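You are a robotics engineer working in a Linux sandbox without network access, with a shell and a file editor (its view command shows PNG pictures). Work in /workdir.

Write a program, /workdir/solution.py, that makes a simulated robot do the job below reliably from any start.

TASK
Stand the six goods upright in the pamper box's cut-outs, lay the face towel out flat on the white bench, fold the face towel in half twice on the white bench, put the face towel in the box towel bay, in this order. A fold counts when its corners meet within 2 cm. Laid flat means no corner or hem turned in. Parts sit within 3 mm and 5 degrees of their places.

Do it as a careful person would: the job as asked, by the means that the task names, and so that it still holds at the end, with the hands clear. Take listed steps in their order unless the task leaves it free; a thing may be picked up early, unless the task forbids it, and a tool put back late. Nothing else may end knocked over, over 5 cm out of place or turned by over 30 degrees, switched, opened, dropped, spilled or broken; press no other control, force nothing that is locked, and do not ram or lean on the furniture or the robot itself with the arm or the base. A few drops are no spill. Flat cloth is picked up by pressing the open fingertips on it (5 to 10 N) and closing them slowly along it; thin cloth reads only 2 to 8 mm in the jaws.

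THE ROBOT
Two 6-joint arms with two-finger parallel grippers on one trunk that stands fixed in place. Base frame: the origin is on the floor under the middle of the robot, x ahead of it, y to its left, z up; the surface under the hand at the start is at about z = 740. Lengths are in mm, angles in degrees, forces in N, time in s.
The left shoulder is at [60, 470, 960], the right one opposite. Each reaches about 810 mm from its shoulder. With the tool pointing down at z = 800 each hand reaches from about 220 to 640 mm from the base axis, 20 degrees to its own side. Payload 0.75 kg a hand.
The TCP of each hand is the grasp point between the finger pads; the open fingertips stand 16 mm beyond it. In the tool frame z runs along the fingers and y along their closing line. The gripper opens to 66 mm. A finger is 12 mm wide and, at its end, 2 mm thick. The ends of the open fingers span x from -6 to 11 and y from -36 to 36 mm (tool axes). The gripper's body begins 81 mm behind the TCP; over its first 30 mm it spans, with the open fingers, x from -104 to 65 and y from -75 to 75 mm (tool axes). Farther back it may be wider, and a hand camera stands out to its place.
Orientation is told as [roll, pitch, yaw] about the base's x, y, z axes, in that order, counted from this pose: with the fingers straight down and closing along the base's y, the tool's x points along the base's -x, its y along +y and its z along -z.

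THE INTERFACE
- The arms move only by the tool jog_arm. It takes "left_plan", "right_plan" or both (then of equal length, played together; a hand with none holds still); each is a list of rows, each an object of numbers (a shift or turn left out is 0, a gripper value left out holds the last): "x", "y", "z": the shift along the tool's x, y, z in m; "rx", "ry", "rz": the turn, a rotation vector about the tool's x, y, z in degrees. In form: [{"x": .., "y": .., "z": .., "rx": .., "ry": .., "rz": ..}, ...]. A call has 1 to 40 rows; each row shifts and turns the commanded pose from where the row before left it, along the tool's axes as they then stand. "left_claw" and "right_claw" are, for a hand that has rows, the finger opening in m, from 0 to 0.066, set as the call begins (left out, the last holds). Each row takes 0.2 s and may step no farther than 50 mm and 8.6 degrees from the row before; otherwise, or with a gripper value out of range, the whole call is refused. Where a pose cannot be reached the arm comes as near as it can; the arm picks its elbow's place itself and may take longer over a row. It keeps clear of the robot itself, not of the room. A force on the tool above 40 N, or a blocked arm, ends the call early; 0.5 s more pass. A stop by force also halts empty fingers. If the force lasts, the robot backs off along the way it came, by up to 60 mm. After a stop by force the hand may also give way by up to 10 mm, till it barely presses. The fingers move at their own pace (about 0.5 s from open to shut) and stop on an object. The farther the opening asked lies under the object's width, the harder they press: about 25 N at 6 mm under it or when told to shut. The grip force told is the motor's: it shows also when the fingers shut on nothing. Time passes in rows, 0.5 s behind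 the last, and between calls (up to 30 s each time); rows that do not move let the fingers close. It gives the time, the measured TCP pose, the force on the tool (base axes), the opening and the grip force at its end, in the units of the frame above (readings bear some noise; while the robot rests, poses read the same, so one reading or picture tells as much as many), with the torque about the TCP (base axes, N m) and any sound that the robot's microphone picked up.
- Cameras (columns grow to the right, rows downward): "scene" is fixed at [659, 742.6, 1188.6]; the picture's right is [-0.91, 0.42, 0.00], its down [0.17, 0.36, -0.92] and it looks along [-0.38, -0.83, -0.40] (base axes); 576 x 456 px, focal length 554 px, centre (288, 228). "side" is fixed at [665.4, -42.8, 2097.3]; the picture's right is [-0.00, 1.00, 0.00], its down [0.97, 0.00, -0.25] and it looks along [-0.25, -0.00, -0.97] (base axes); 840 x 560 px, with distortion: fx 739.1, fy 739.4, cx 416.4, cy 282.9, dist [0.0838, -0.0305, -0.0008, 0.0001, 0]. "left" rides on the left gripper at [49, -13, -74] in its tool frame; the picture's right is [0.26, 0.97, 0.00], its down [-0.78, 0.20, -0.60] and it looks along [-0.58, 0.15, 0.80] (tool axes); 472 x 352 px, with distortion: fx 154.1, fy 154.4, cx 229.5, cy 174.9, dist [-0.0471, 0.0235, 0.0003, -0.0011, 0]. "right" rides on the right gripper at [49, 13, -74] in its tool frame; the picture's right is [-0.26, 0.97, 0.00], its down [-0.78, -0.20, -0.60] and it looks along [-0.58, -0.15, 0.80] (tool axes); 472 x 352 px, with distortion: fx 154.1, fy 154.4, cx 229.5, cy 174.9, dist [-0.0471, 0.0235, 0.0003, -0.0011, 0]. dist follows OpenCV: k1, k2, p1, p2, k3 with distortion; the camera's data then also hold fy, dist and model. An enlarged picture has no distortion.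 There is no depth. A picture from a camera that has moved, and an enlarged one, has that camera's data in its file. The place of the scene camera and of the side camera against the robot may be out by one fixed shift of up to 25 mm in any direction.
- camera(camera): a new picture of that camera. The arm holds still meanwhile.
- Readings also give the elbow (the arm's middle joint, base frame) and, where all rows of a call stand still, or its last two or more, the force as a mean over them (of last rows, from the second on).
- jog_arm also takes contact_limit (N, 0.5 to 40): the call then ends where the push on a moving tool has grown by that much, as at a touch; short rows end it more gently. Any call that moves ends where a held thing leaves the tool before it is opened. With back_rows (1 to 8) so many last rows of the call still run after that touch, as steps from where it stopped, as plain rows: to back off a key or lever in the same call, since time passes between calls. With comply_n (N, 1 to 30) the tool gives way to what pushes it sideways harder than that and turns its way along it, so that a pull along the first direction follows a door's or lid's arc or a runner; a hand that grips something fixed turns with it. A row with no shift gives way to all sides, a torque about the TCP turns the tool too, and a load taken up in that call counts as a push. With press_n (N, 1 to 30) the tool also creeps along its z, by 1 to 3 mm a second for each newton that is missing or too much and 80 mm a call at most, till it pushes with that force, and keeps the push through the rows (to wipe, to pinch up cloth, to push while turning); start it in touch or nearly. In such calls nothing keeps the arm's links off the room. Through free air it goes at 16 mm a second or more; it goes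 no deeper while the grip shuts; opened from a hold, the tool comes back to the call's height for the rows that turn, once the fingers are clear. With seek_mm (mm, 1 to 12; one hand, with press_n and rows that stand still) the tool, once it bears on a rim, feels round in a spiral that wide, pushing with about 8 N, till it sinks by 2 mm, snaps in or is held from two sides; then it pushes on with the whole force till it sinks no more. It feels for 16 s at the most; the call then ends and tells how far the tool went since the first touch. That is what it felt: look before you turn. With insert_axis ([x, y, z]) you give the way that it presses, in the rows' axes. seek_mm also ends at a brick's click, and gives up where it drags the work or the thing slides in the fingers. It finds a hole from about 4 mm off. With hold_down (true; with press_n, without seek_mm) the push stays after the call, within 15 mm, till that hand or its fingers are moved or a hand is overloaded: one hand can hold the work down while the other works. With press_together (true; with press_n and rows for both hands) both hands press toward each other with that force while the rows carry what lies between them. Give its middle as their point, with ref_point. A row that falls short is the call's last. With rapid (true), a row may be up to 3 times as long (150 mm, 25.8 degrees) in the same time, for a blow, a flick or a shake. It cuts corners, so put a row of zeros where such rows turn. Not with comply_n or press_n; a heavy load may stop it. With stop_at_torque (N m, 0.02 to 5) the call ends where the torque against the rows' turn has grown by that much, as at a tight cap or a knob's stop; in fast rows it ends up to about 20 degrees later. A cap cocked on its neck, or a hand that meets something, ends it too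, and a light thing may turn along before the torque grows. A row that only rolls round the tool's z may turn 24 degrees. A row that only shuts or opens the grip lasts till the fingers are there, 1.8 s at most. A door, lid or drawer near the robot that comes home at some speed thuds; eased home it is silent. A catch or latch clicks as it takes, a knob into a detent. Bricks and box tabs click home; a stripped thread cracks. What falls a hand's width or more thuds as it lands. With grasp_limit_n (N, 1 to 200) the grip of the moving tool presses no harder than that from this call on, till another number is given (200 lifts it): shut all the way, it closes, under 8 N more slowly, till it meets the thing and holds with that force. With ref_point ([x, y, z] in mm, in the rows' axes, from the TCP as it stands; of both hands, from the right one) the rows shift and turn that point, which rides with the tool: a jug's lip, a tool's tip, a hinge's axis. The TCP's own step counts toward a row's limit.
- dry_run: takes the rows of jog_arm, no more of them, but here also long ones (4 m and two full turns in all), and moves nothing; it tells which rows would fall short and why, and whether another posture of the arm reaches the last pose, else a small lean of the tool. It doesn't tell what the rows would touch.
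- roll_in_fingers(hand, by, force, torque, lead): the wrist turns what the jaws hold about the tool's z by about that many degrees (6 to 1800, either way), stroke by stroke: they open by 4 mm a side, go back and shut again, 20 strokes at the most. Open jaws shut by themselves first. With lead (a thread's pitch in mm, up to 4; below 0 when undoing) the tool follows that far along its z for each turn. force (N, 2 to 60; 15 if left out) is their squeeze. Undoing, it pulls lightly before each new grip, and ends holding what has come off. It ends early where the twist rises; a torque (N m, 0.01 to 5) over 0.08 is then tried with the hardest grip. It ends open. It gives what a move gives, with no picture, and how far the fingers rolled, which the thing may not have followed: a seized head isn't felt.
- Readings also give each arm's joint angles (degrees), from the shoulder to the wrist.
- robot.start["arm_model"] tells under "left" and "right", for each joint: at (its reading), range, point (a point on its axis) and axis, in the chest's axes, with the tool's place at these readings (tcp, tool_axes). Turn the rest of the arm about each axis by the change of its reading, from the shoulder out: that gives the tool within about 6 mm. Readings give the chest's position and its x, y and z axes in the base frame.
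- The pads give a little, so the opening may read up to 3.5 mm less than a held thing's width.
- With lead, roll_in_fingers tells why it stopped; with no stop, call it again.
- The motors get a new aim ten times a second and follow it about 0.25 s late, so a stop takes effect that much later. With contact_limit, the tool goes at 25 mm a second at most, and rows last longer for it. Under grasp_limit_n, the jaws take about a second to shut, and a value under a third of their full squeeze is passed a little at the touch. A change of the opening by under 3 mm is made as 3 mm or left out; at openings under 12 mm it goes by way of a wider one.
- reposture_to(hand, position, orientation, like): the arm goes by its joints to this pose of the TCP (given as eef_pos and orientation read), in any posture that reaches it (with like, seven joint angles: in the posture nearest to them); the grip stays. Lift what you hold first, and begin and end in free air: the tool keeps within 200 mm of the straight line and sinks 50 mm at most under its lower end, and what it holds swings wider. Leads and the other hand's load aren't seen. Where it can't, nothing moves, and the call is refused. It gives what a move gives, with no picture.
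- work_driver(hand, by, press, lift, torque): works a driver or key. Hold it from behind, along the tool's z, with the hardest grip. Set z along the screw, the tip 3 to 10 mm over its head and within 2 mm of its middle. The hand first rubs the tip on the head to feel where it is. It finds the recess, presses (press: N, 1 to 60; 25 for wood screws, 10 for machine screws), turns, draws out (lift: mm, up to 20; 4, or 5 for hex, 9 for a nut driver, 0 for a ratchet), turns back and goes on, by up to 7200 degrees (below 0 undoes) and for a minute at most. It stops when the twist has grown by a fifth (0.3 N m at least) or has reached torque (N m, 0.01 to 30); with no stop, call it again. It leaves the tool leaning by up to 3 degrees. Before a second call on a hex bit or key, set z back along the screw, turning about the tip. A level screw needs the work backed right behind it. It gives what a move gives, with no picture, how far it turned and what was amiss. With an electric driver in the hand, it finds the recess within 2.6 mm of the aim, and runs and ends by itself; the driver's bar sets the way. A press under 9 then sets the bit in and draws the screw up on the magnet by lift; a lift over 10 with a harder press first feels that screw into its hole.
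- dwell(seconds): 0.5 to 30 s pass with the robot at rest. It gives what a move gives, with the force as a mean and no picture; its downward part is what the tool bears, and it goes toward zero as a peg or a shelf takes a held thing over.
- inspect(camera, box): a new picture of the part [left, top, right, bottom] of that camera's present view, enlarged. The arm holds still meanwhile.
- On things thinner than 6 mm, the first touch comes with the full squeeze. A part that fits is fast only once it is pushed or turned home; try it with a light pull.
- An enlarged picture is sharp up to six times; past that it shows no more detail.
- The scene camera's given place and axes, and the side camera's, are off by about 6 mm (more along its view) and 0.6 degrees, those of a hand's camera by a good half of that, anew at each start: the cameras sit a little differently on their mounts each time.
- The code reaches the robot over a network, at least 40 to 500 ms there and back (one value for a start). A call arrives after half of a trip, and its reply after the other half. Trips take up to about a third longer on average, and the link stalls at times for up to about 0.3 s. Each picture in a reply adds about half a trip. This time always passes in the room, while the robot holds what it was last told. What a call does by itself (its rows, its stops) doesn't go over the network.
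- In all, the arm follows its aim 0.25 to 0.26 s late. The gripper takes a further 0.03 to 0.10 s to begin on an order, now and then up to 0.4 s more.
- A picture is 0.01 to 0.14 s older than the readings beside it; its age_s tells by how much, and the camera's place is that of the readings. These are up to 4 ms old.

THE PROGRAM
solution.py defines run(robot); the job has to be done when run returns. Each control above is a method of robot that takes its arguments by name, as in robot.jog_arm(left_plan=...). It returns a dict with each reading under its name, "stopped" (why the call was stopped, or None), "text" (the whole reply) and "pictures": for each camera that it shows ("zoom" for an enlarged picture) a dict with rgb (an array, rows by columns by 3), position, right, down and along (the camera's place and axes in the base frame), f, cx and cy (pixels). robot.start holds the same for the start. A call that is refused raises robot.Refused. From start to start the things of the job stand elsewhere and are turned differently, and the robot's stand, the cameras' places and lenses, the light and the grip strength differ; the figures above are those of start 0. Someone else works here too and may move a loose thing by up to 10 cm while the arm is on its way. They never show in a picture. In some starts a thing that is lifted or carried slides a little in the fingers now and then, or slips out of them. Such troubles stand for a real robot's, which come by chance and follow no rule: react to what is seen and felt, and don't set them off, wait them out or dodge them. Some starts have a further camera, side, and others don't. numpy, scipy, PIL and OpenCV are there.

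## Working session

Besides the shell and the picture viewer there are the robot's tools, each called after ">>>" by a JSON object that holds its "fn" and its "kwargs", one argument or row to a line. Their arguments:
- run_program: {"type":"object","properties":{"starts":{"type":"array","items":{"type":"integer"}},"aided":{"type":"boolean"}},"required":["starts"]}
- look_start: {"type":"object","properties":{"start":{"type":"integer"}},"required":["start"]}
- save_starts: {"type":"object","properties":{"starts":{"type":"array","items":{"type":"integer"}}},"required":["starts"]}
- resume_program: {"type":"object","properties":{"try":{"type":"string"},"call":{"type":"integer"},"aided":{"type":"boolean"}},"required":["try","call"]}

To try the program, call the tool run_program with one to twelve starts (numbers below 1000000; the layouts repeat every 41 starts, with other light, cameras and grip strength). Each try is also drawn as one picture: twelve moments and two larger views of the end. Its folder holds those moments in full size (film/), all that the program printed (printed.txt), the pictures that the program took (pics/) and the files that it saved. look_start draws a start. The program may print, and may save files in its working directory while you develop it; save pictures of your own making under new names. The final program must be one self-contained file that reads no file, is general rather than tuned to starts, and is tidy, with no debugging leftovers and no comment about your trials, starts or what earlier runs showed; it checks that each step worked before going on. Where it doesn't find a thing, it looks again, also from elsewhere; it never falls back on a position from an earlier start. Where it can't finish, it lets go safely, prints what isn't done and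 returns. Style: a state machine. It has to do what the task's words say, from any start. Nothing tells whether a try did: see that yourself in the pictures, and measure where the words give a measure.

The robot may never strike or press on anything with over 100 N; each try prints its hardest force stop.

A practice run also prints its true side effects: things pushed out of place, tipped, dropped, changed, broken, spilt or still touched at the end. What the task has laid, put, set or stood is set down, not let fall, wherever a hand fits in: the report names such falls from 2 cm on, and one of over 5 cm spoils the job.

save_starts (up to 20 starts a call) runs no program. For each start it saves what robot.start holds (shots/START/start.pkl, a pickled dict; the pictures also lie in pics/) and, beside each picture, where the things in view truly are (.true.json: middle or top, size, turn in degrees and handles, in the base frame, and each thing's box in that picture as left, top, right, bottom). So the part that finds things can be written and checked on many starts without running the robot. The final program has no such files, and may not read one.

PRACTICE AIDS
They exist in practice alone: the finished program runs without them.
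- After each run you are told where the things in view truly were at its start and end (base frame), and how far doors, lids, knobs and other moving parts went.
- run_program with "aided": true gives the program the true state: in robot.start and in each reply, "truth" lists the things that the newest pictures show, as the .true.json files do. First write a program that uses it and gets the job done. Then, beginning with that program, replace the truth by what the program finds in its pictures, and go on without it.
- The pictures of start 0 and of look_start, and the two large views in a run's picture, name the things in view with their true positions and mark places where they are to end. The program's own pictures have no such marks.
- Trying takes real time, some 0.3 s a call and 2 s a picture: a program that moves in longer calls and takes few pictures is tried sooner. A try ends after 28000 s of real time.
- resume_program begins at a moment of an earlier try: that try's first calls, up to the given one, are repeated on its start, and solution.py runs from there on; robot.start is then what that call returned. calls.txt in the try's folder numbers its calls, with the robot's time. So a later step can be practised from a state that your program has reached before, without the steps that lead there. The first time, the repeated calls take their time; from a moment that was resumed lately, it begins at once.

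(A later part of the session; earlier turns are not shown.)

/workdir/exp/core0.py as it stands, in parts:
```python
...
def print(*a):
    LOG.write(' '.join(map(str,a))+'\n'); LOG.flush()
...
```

>>> {"fn": "run_program", "kwargs": {
  "starts": [112,113,114,115,116,117,118,119,120,121,123,124],
  "aided": false
}}

```text
start 112: the program ran to its end; ended at 878 s after 450 calls; force stops 0; side effects: none; picture: runs/098_start112/film.png
truly, at the start (base frame, mm): pamper box middle [431.0, -36.0, 760.0], turned -76.0 degrees; lip balm middle [579.0, -225.0, 773.0], turned -24.0 degrees; guest soap middle [405.0, -421.0, 764.0], turned -131.0 degrees; salts tube middle [233.0, -245.0, 784.0], turned -106.0 degrees; butter tin middle [253.0, -417.0, 761.0], turned 167.0 degrees; bath oil bottle middle [449.0, -277.0, 781.0], turned 141.0 degrees; beeswax candle middle [487.0, -368.0, 764.0], turned -77.0 degrees; face towel middle [452.0, 207.0, 761.0], its own corners [[522.0, 201.0, 766.0], [452.0, 169.0, 742.0], [483.0, 130.0, 746.0], [405.0, 337.0, 743.0]], 22% lying open; white bench top [540.0, 60.0, 740.0], turned -90.0 degrees; box towel bay top [368.0, -52.0, 744.0], turned -76.0 degrees
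truly, at the end (base frame, mm): pamper box middle [435.0, -42.0, 760.0], turned -77.0 degrees; lip balm middle [484.0, 37.0, 787.0], turned 3.0 degrees; guest soap middle [499.0, -25.0, 778.0], turned -77.0 degrees; salts tube middle [512.0, -91.0, 798.0], turned -147.0 degrees; butter tin middle [547.0, 45.0, 775.0], turned 96.0 degrees; bath oil bottle middle [560.0, -15.0, 795.0], turned -167.0 degrees; beeswax candle middle [572.0, -74.0, 778.0], turned -77.0 degrees; face towel middle [371.0, -57.0, 756.0], its own corners [[319.0, -145.0, 756.0], [316.0, -144.0, 762.0], [314.0, -131.0, 769.0], [312.0, -134.0, 747.0]], 27% lying open; white bench top [540.0, 60.0, 740.0], turned -90.0 degrees; box towel bay top [372.0, -56.0, 744.0], turned -77.0 degrees

start 113: the program ran to its end; ended at 2939 s after 1137 calls; force stops 1, the hardest at 40 N; side effects: none; picture: runs/098_start113/film.png
truly, at the start (base frame, mm): pamper box middle [538.0, -41.0, 760.0], turned -106.0 degrees; lip balm middle [308.0, -258.0, 773.0], turned -156.0 degrees; guest soap middle [523.0, -392.0, 764.0], turned -104.0 degrees; salts tube middle [416.0, -255.0, 784.0], turned 6.0 degrees; butter tin middle [301.0, -185.0, 761.0], turned -124.0 degrees; bath oil bottle middle [317.0, -375.0, 781.0], turned -172.0 degrees; beeswax candle middle [538.0, -306.0, 764.0], turned -126.0 degrees; face towel middle [440.0, 285.0, 763.0], its own corners [[509.0, 301.0, 762.0], [453.0, 240.0, 743.0], [517.0, 257.0, 743.0], [357.0, 390.0, 743.0]], 23% lying open; white bench top [590.0, 60.0, 740.0], turned -90.0 degrees; box towel bay top [475.0, -23.0, 744.0], turned -106.0 degrees
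truly, at the end (base frame, mm): pamper box middle [546.0, -51.0, 760.0], turned -108.0 degrees; lip balm middle [628.0, -10.0, 787.0], turned 134.0 degrees; guest soap middle [608.0, -70.0, 778.0], turned -108.0 degrees; salts tube middle [586.0, -134.0, 798.0], turned 26.0 degrees; butter tin middle [685.0, -33.0, 775.0], turned 134.0 degrees; bath oil bottle middle [665.0, -92.0, 795.0], turned 162.0 degrees; beeswax candle middle [647.0, -149.0, 778.0], turned -108.0 degrees; face towel middle [486.0, -28.0, 756.0], its own corners [[393.0, -74.0, 753.0], [396.0, -78.0, 765.0], [398.0, -63.0, 770.0], [396.0, -64.0, 747.0]], 27% lying open; white bench top [590.0, 60.0, 740.0], turned -90.0 degrees; box towel bay top [484.0, -30.0, 744.0], turned -108.0 degrees

start 114: the program ran to its end; ended at 6215 s after 2669 calls; force stops 0; side effects: none; picture: runs/098_start114/film.png
truly, at the start (base frame, mm): pamper box middle [395.0, 22.0, 760.0], turned -91.0 degrees; lip balm middle [449.0, -179.0, 773.0], turned -155.0 degrees; guest soap middle [390.0, -162.0, 764.0], turned -81.0 degrees; salts tube middle [609.0, -391.0, 784.0], turned 42.0 degrees; butter tin middle [224.0, -266.0, 761.0], turned 28.0 degrees; bath oil bottle middle [538.0, -342.0, 781.0], turned -120.0 degrees; beeswax candle middle [400.0, -348.0, 764.0], turned 132.0 degrees; face towel middle [435.0, 234.0, 762.0], its own corners [[497.0, 267.0, 759.0], [459.0, 196.0, 742.0], [509.0, 210.0, 743.0], [327.0, 331.0, 745.0]], 23% lying open; white bench top [540.0, 60.0, 740.0], turned -90.0 degrees; box towel bay top [330.0, 23.0, 744.0], turned -91.0 degrees
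truly, at the end (base frame, mm): pamper box middle [402.0, 19.0, 760.0], turned -94.0 degrees; lip balm middle [470.0, 80.0, 787.0], turned -122.0 degrees; guest soap middle [467.0, 17.0, 778.0], turned 86.0 degrees; salts tube middle [462.0, -51.0, 798.0], turned 68.0 degrees; butter tin middle [532.0, 71.0, 775.0], turned -59.0 degrees; bath oil bottle middle [528.0, 9.0, 795.0], turned -3.0 degrees; beeswax candle middle [525.0, -50.0, 778.0], turned 146.0 degrees; face towel middle [337.0, 26.0, 756.0], its own corners [[264.0, -43.0, 763.0], [261.0, -32.0, 771.0], [262.0, -37.0, 748.0], [266.0, -47.0, 757.0]], 27% lying open; white bench top [540.0, 60.0, 740.0], turned -90.0 degrees; box towel bay top [337.0, 23.0, 744.0], turned -94.0 degrees

start 115: the program ran to its end; ended at 8207 s after 2882 calls; force stops 2, the hardest at 40 N; side effects: none; picture: runs/098_start115/film.png
truly, at the start (base frame, mm): pamper box middle [414.0, -201.0, 760.0], turned 88.0 degrees; lip balm middle [346.0, -411.0, 773.0], turned -168.0 degrees; guest soap middle [271.0, -394.0, 764.0], turned -149.0 degrees; salts tube middle [395.0, -379.0, 784.0], turned 178.0 degrees; butter tin middle [713.0, -382.0, 761.0], turned 112.0 degrees; bath oil bottle middle [506.0, -496.0, 781.0], turned -51.0 degrees; beeswax candle middle [255.0, -496.0, 764.0], turned -158.0 degrees; face towel middle [417.0, 146.0, 765.0], its own corners [[491.0, 180.0, 764.0], [441.0, 106.0, 743.0], [488.0, 131.0, 743.0], [327.0, 227.0, 743.0]], 22% lying open; white bench top [540.0, -90.0, 740.0], turned -90.0 degrees; box towel bay top [479.0, -203.0, 744.0], turned 88.0 degrees
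truly, at the end (base frame, mm): pamper box middle [417.0, -208.0, 760.0], turned 88.0 degrees; lip balm middle [351.0, -272.0, 787.0], turned -131.0 degrees; guest soap middle [352.0, -209.0, 778.0], turned -92.0 degrees; salts tube middle [354.0, -142.0, 798.0], turned -145.0 degrees; butter tin middle [289.0, -265.0, 775.0], turned -129.0 degrees; bath oil bottle middle [290.0, -203.0, 795.0], turned -1.0 degrees; beeswax candle middle [293.0, -144.0, 778.0], turned -92.0 degrees; face towel middle [475.0, -212.0, 756.0], its own corners [[555.0, -278.0, 761.0], [535.0, -286.0, 775.0], [536.0, -284.0, 748.0], [551.0, -284.0, 758.0]], 27% lying open; white bench top [540.0, -90.0, 740.0], turned -90.0 degrees; box towel bay top [482.0, -210.0, 744.0], turned 88.0 degrees
Not done: the towel's corners may not meet within 2 cm.

start 116: the program ran to its end; ended at 1110 s after 503 calls; force stops 1, the hardest at 40 N; side effects: none; picture: runs/098_start116/film.png
truly, at the start (base frame, mm): pamper box middle [477.0, 4.0, 760.0], turned -93.0 degrees; lip balm middle [560.0, -298.0, 773.0], turned -56.0 degrees; guest soap middle [308.0, -333.0, 764.0], turned 173.0 degrees; salts tube middle [311.0, -423.0, 784.0], turned 51.0 degrees; butter tin middle [235.0, -242.0, 761.0], turned -33.0 degrees; bath oil bottle middle [598.0, -193.0, 781.0], turned 139.0 degrees; beeswax candle middle [346.0, -225.0, 764.0], turned 162.0 degrees; face towel middle [387.0, 320.0, 763.0], its own corners [[450.0, 361.0, 758.0], [406.0, 287.0, 742.0], [458.0, 287.0, 756.0], [270.0, 404.0, 743.0]], 23% lying open; white bench top [490.0, 60.0, 740.0], turned -90.0 degrees; box towel bay top [412.0, 7.0, 744.0], turned -93.0 degrees
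truly, at the end (base frame, mm): pamper box middle [488.0, -5.0, 760.0], turned -96.0 degrees; lip balm middle [559.0, 55.0, 787.0], turned -7.0 degrees; guest soap middle [553.0, -9.0, 778.0], turned -96.0 degrees; salts tube middle [547.0, -75.0, 798.0], turned 76.0 degrees; butter tin middle [621.0, 44.0, 775.0], turned -129.0 degrees; bath oil bottle middle [614.0, -18.0, 795.0], turned 174.0 degrees; beeswax candle middle [609.0, -78.0, 778.0], turned 144.0 degrees; face towel middle [425.0, 10.0, 756.0], its own corners [[352.0, -52.0, 773.0], [355.0, -64.0, 763.0], [351.0, -59.0, 758.0], [348.0, -49.0, 747.0]], 27% lying open; white bench top [490.0, 60.0, 740.0], turned -90.0 degrees; box towel bay top [424.0, 2.0, 744.0], turned -96.0 degrees

start 117: the program ran to its end; ended at 997 s after 487 calls; force stops 0; side effects: none; picture: runs/098_start117/film.png
truly, at the start (base frame, mm): pamper box middle [564.0, -75.0, 760.0], turned 72.0 degrees; lip balm middle [530.0, -328.0, 773.0], turned -149.0 degrees; guest soap middle [311.0, -383.0, 764.0], turned -104.0 degrees; salts tube middle [620.0, -315.0, 784.0], turned 20.0 degrees; butter tin middle [251.0, -259.0, 761.0], turned -65.0 degrees; bath oil bottle middle [301.0, -454.0, 781.0], turned 140.0 degrees; beeswax candle middle [386.0, -380.0, 764.0], turned -92.0 degrees; face towel middle [411.0, 222.0, 761.0], its own corners [[479.0, 239.0, 766.0], [436.0, 166.0, 743.0], [495.0, 201.0, 743.0], [310.0, 324.0, 743.0]], 26% lying open; white bench top [540.0, 10.0, 740.0], turned -90.0 degrees; box towel bay top [626.0, -95.0, 744.0], turned 72.0 degrees
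truly, at the end (base frame, mm): pamper box middle [563.0, -79.0, 760.0], turned 73.0 degrees; lip balm middle [481.0, -124.0, 787.0], turned -112.0 degrees; guest soap middle [500.0, -63.0, 778.0], turned 73.0 degrees; salts tube middle [519.0, 1.0, 798.0], turned 56.0 degrees; butter tin middle [424.0, -102.0, 775.0], turned -111.0 degrees; bath oil bottle middle [442.0, -42.0, 795.0], turned -18.0 degrees; beeswax candle middle [459.0, 16.0, 778.0], turned -167.0 degrees; face towel middle [627.0, -99.0, 756.0], its own corners [[681.0, -184.0, 751.0], [679.0, -190.0, 761.0], [666.0, -191.0, 770.0], [667.0, -182.0, 747.0]], 27% lying open; white bench top [540.0, 10.0, 740.0], turned -90.0 degrees; box towel bay top [625.0, -98.0, 744.0], turned 73.0 degrees

start 118: the program ran to its end; ended at 294 s after 189 calls; force stops 0; side effects: gift soap is still touched; picture: runs/098_start118/film.png
truly, at the start (base frame, mm): pamper box middle [452.0, -42.0, 760.0], turned 110.0 degrees; lip balm middle [472.0, -445.0, 773.0], turned 136.0 degrees; guest soap middle [340.0, -314.0, 764.0], turned -179.0 degrees; salts tube middle [444.0, -299.0, 784.0], turned -51.0 degrees; butter tin middle [518.0, -262.0, 761.0], turned 113.0 degrees; bath oil bottle middle [559.0, -345.0, 781.0], turned -91.0 degrees; beeswax candle middle [380.0, -245.0, 764.0], turned 91.0 degrees; face towel middle [304.0, 305.0, 763.0], its own corners [[376.0, 329.0, 743.0], [317.0, 265.0, 742.0], [380.0, 281.0, 743.0], [215.0, 409.0, 743.0]], 22% lying open; white bench top [490.0, 60.0, 740.0], turned -90.0 degrees; box towel bay top [513.0, -20.0, 744.0], turned 110.0 degrees
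truly, at the end (base frame, mm): pamper box middle [451.0, -42.0, 760.0], turned 110.0 degrees; lip balm middle [472.0, -445.0, 773.0], turned 136.0 degrees; guest soap middle [407.0, -515.0, 825.0], turned -175.0 degrees; salts tube middle [444.0, -299.0, 784.0], turned -51.0 degrees; butter tin middle [353.0, -143.0, 775.0], turned 157.0 degrees; bath oil bottle middle [559.0, -345.0, 781.0], turned -91.0 degrees; beeswax candle middle [310.0, -29.0, 778.0], turned 110.0 degrees; face towel middle [304.0, 305.0, 763.0], its own corners [[376.0, 329.0, 743.0], [317.0, 265.0, 742.0], [380.0, 281.0, 743.0], [215.0, 409.0, 743.0]], 22% lying open; white bench top [490.0, 60.0, 740.0], turned -90.0 degrees; box towel bay top [511.0, -19.0, 744.0], turned 110.0 degrees
Stopped because stopped in row 5 (right hand): the arm was blocked; the commanded pose is now the measured one.
Not done: the guest soap is not in its cut-out; the lip balm is not in its cut-out; the bath oil bottle is not in its cut-out; the salts tube is not in its cut-out; the towel is not folded twice; the towel is not in the bay.

start 119: the program ran to its end; ended at 1018 s after 484 calls; force stops 0; side effects: none; picture: runs/098_start119/film.png
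truly, at the start (base frame, mm): pamper box middle [478.0, -92.0, 760.0], turned -96.0 degrees; lip balm middle [425.0, -460.0, 773.0], turned -126.0 degrees; guest soap middle [523.0, -424.0, 764.0], turned -147.0 degrees; salts tube middle [353.0, -336.0, 784.0], turned 54.0 degrees; butter tin middle [447.0, -314.0, 761.0], turned -143.0 degrees; bath oil bottle middle [666.0, -290.0, 781.0], turned 8.0 degrees; beeswax candle middle [575.0, -342.0, 764.0], turned 62.0 degrees; face towel middle [404.0, 182.0, 763.0], its own corners [[501.0, 232.0, 743.0], [407.0, 138.0, 743.0], [472.0, 152.0, 743.0], [338.0, 293.0, 743.0]], 23% lying open; white bench top [590.0, -40.0, 740.0], turned -90.0 degrees; box towel bay top [413.0, -85.0, 744.0], turned -96.0 degrees
truly, at the end (base frame, mm): pamper box middle [481.0, -97.0, 760.0], turned -98.0 degrees; lip balm middle [555.0, -41.0, 787.0], turned -82.0 degrees; guest soap middle [545.0, -105.0, 778.0], turned -98.0 degrees; salts tube middle [535.0, -170.0, 798.0], turned 54.0 degrees; butter tin middle [615.0, -54.0, 775.0], turned 172.0 degrees; bath oil bottle middle [606.0, -116.0, 795.0], turned 82.0 degrees; beeswax candle middle [598.0, -175.0, 778.0], turned 82.0 degrees; face towel middle [412.0, -76.0, 756.0], its own corners [[339.0, -137.0, 749.0], [344.0, -141.0, 774.0], [341.0, -149.0, 764.0], [346.0, -155.0, 758.0]], 27% lying open; white bench top [590.0, -40.0, 740.0], turned -90.0 degrees; box towel bay top [416.0, -88.0, 744.0], turned -98.0 degrees

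start 120: the program ran to its end; ended at 942 s after 431 calls; force stops 0; side effects: none; picture: runs/098_start120/film.png
truly, at the start (base frame, mm): pamper box middle [497.0, -56.0, 760.0], turned 103.0 degrees; lip balm middle [566.0, -229.0, 773.0], turned -106.0 degrees; guest soap middle [357.0, -271.0, 764.0], turned 48.0 degrees; salts tube middle [425.0, -395.0, 784.0], turned 129.0 degrees; butter tin middle [340.0, -372.0, 761.0], turned -75.0 degrees; bath oil bottle middle [552.0, -340.0, 781.0], turned 88.0 degrees; beeswax candle middle [438.0, -246.0, 764.0], turned -141.0 degrees; face towel middle [406.0, 281.0, 762.0], its own corners [[476.0, 299.0, 762.0], [422.0, 229.0, 743.0], [486.0, 263.0, 743.0], [301.0, 377.0, 743.0]], 25% lying open; white bench top [540.0, 10.0, 740.0], turned -90.0 degrees; box towel bay top [561.0, -42.0, 744.0], turned 103.0 degrees
truly, at the end (base frame, mm): pamper box middle [494.0, -60.0, 760.0], turned 105.0 degrees; lip balm middle [449.0, -141.0, 787.0], turned -91.0 degrees; guest soap middle [433.0, -78.0, 778.0], turned 105.0 degrees; salts tube middle [414.0, -14.0, 798.0], turned 174.0 degrees; butter tin middle [387.0, -152.0, 775.0], turned -37.0 degrees; bath oil bottle middle [371.0, -93.0, 795.0], turned -165.0 degrees; beeswax candle middle [355.0, -34.0, 778.0], turned -134.0 degrees; face towel middle [561.0, -48.0, 756.0], its own corners [[598.0, 45.0, 756.0], [611.0, 46.0, 761.0], [611.0, 39.0, 771.0], [608.0, 33.0, 747.0]], 27% lying open; white bench top [540.0, 10.0, 740.0], turned -90.0 degrees; box towel bay top [557.0, -43.0, 744.0], turned 105.0 degrees

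start 121: the program ran to its end; ended at 1516 s after 695 calls; force stops 0; side effects: none; picture: runs/098_start121/film.png
truly, at the start (base frame, mm): pamper box middle [554.0, -98.0, 760.0], turned 83.0 degrees; lip balm middle [618.0, -311.0, 773.0], turned -136.0 degrees; guest soap middle [483.0, -365.0, 764.0], turned 110.0 degrees; salts tube middle [361.0, -360.0, 784.0], turned -119.0 degrees; butter tin middle [264.0, -201.0, 761.0], turned 85.0 degrees; bath oil bottle middle [569.0, -252.0, 781.0], turned 165.0 degrees; beeswax candle middle [351.0, -463.0, 764.0], turned -180.0 degrees; face towel middle [384.0, 252.0, 761.0], its own corners [[446.0, 299.0, 758.0], [410.0, 221.0, 742.0], [459.0, 223.0, 745.0], [260.0, 324.0, 743.0]], 23% lying open; white bench top [540.0, 10.0, 740.0], turned -90.0 degrees; box towel bay top [618.0, -105.0, 744.0], turned 83.0 degrees
truly, at the end (base frame, mm): pamper box middle [554.0, -105.0, 760.0], turned 85.0 degrees; lip balm middle [483.0, -165.0, 787.0], turned -111.0 degrees; guest soap middle [488.0, -101.0, 778.0], turned -95.0 degrees; salts tube middle [495.0, -35.0, 798.0], turned -161.0 degrees; butter tin middle [422.0, -154.0, 775.0], turned 65.0 degrees; bath oil bottle middle [427.0, -92.0, 795.0], turned -96.0 degrees; beeswax candle middle [433.0, -33.0, 778.0], turned 85.0 degrees; face towel middle [615.0, -107.0, 757.0], its own corners [[671.0, -194.0, 765.0], [672.0, -180.0, 747.0], [678.0, -179.0, 755.0], [684.0, -189.0, 759.0]], 27% lying open; white bench top [540.0, 10.0, 740.0], turned -90.0 degrees; box towel bay top [618.0, -110.0, 744.0], turned 85.0 degrees

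start 123: the program ran to its end; ended at 2214 s after 959 calls; force stops 0; side effects: none; picture: runs/098_start123/film.png
truly, at the start (base frame, mm): pamper box middle [485.0, -47.0, 760.0], turned -107.0 degrees; lip balm middle [310.0, -234.0, 773.0], turned -150.0 degrees; guest soap middle [629.0, -286.0, 764.0], turned -65.0 degrees; salts tube middle [389.0, -354.0, 784.0], turned 130.0 degrees; butter tin middle [278.0, -389.0, 761.0], turned 138.0 degrees; bath oil bottle middle [565.0, -235.0, 781.0], turned -40.0 degrees; beeswax candle middle [472.0, -354.0, 764.0], turned -112.0 degrees; face towel middle [387.0, 321.0, 762.0], its own corners [[456.0, 363.0, 767.0], [410.0, 280.0, 742.0], [455.0, 287.0, 743.0], [296.0, 423.0, 743.0]], 23% lying open; white bench top [540.0, 60.0, 740.0], turned -90.0 degrees; box towel bay top [423.0, -28.0, 744.0], turned -107.0 degrees
truly, at the end (base frame, mm): pamper box middle [492.0, -53.0, 760.0], turned -109.0 degrees; lip balm middle [575.0, -13.0, 787.0], turned -163.0 degrees; guest soap middle [554.0, -73.0, 778.0], turned 71.0 degrees; salts tube middle [531.0, -136.0, 798.0], turned 163.0 degrees; butter tin middle [631.0, -38.0, 775.0], turned -129.0 degrees; bath oil bottle middle [612.0, -96.0, 795.0], turned -20.0 degrees; beeswax candle middle [591.0, -153.0, 778.0], turned -109.0 degrees; face towel middle [430.0, -25.0, 756.0], its own corners [[338.0, -71.0, 752.0], [337.0, -73.0, 765.0], [341.0, -62.0, 773.0], [344.0, -62.0, 747.0]], 27% lying open; white bench top [540.0, 60.0, 740.0], turned -90.0 degrees; box towel bay top [430.0, -31.0, 744.0], turned -109.0 degrees

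start 124: the program ran to its end; ended at 1508 s after 610 calls; force stops 0; side effects: none; picture: runs/098_start124/film.png
truly, at the start (base frame, mm): pamper box middle [496.0, -34.0, 760.0], turned 88.0 degrees; lip balm middle [482.0, -333.0, 773.0], turned -92.0 degrees; guest soap middle [297.0, -451.0, 764.0], turned 34.0 degrees; salts tube middle [363.0, -457.0, 784.0], turned 22.0 degrees; butter tin middle [429.0, -216.0, 761.0], turned -10.0 degrees; bath oil bottle middle [427.0, -366.0, 781.0], turned 134.0 degrees; beeswax candle middle [350.0, -384.0, 764.0], turned -1.0 degrees; face towel middle [343.0, 310.0, 763.0], its own corners [[419.0, 335.0, 749.0], [354.0, 270.0, 742.0], [416.0, 281.0, 743.0], [269.0, 413.0, 743.0]], 22% lying open; white bench top [490.0, 60.0, 740.0], turned -90.0 degrees; box towel bay top [561.0, -36.0, 744.0], turned 88.0 degrees
truly, at the end (base frame, mm): pamper box middle [492.0, -38.0, 760.0], turned 89.0 degrees; lip balm middle [426.0, -104.0, 787.0], turned -61.0 degrees; guest soap middle [428.0, -39.0, 778.0], turned 89.0 degrees; salts tube middle [428.0, 28.0, 798.0], turned 7.0 degrees; butter tin middle [364.0, -98.0, 775.0], turned -2.0 degrees; bath oil bottle middle [365.0, -35.0, 795.0], turned 180.0 degrees; beeswax candle middle [366.0, 24.0, 778.0], turned 89.0 degrees; face towel middle [551.0, -41.0, 758.0], its own corners [[629.0, -111.0, 756.0], [625.0, -108.0, 751.0], [615.0, -104.0, 747.0], [613.0, -114.0, 766.0]], 27% lying open; white bench top [490.0, 60.0, 740.0], turned -90.0 degrees; box towel bay top [557.0, -38.0, 744.0], turned 89.0 degrees
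```

```bash
cd /workdir && python3 - <<'P'
import numpy as np
C={112:[[319,-145],[316,-144],[314,-131],[312,-134]],113:[[393,-74],[396,-78],[398,-63],[396,-64]],114:[[264,-43],[261,-32],[262,-37],[266,-47]],115:[[555,-278],[535,-286],[536,-284],[551,-284]],116:[[352,-52],[355,-64],[351,-59],[348,-49]],117:[[681,-184],[679,-190],[666,-191],[667,-182]],119:[[339,-137],[344,-141],[341,-149],[346,-155]],120:[[598,45],[611,46],[611,39],[608,33]],121:[[671,-194],[672,-180],[678,-179],[684,-189]],123:[[338,-71],[337,-73],[341,-62],[344,-62]],124:[[629,-111],[625,-108],[615,-104],[613,-114]]}
for k,c in C.items():
    c=np.array(c,float);print(k,np.linalg.norm(c[:,None]-c,axis=2).max().round(1))
P
tail -45 runs/098_start118/calls.txt | cut -c1-170
```

```text
112 14.9
113 15.1
114 15.8
115 21.5
116 16.6
117 16.6
119 19.3
120 15.6
121 16.6
123 13.0
124 16.3
145 236.4 s jog_arm
146 237.3 s jog_arm
147 238.9 s jog_arm
148 239.8 s jog_arm
149 241.4 s jog_arm
150 242.3 s jog_arm
151 243.9 s jog_arm
152 244.8 s jog_arm
153 246.5 s jog_arm
154 247.3 s jog_arm
155 248.9 s jog_arm
156 249.8 s jog_arm
157 251.5 s jog_arm
158 252.3 s jog_arm
159 254.0 s jog_arm
160 254.9 s jog_arm
161 256.6 s jog_arm
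162 257.4 s jog_arm
163 259.3 s jog_arm
164 260.5 s jog_arm
165 262.2 s jog_arm
166 263.1 s jog_arm
167 264.6 s jog_arm
168 265.5 s jog_arm
169 267.2 s jog_arm
170 268.3 s jog_arm
171 269.9 s jog_arm
172 270.8 s jog_arm
173 272.5 s jog_arm
174 273.8 s jog_arm
175 275.5 s jog_arm
176 276.3 s jog_arm
177 278.0 s jog_arm
178 278.8 s jog_arm
179 280.5 s jog_arm
180 281.3 s jog_arm
181 282.9 s jog_arm
182 283.8 s jog_arm
183 285.5 s jog_arm
184 286.3 s jog_arm
185 288.1 s jog_arm
186 289.4 s jog_arm
187 291.2 s jog_arm
188 292.4 s jog_arm
189 294.1 s jog_arm
```

View /workdir/runs/098_start118/film.png

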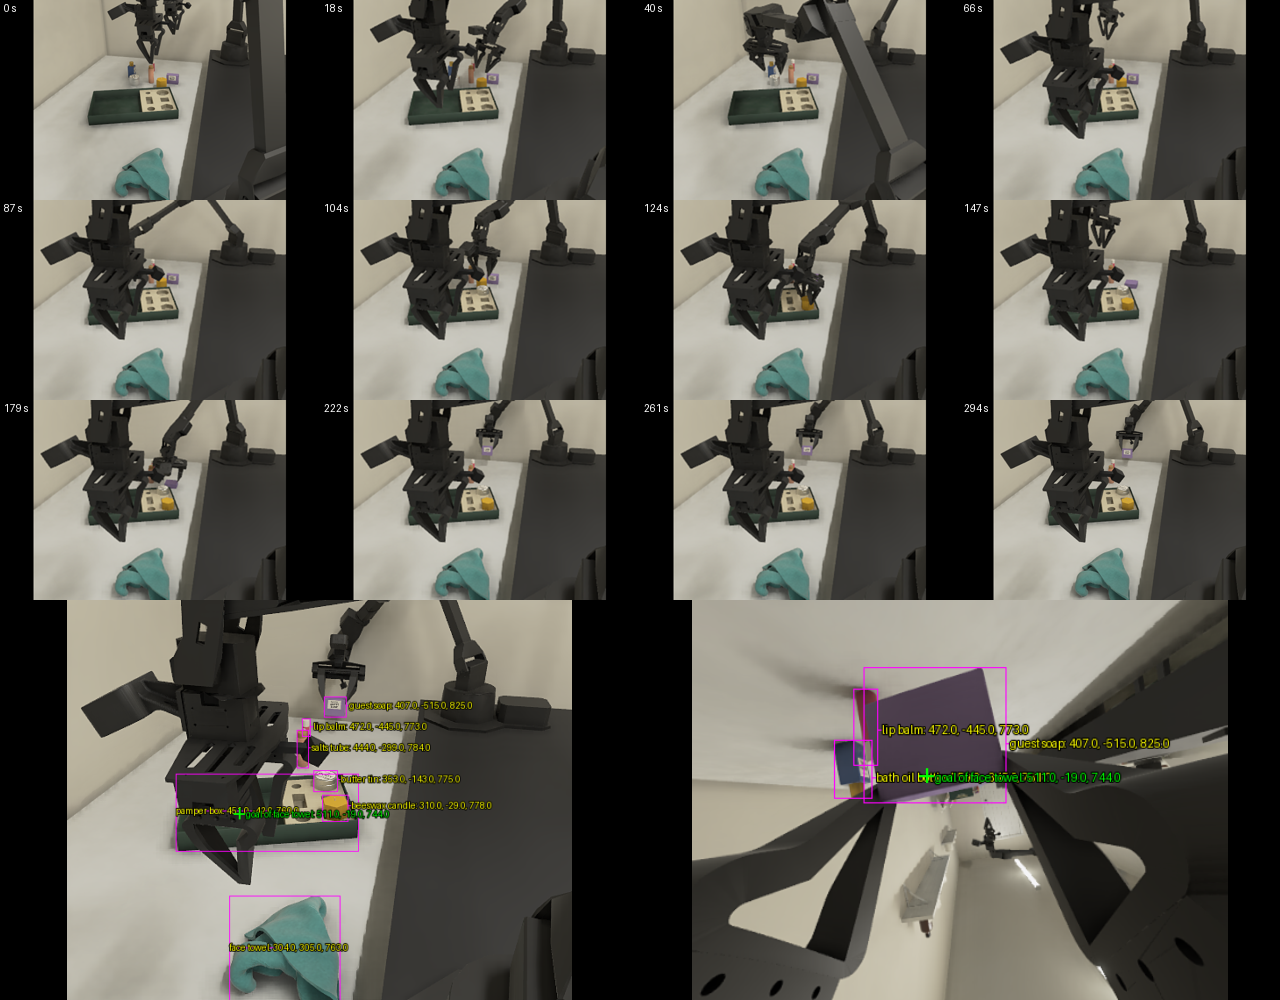

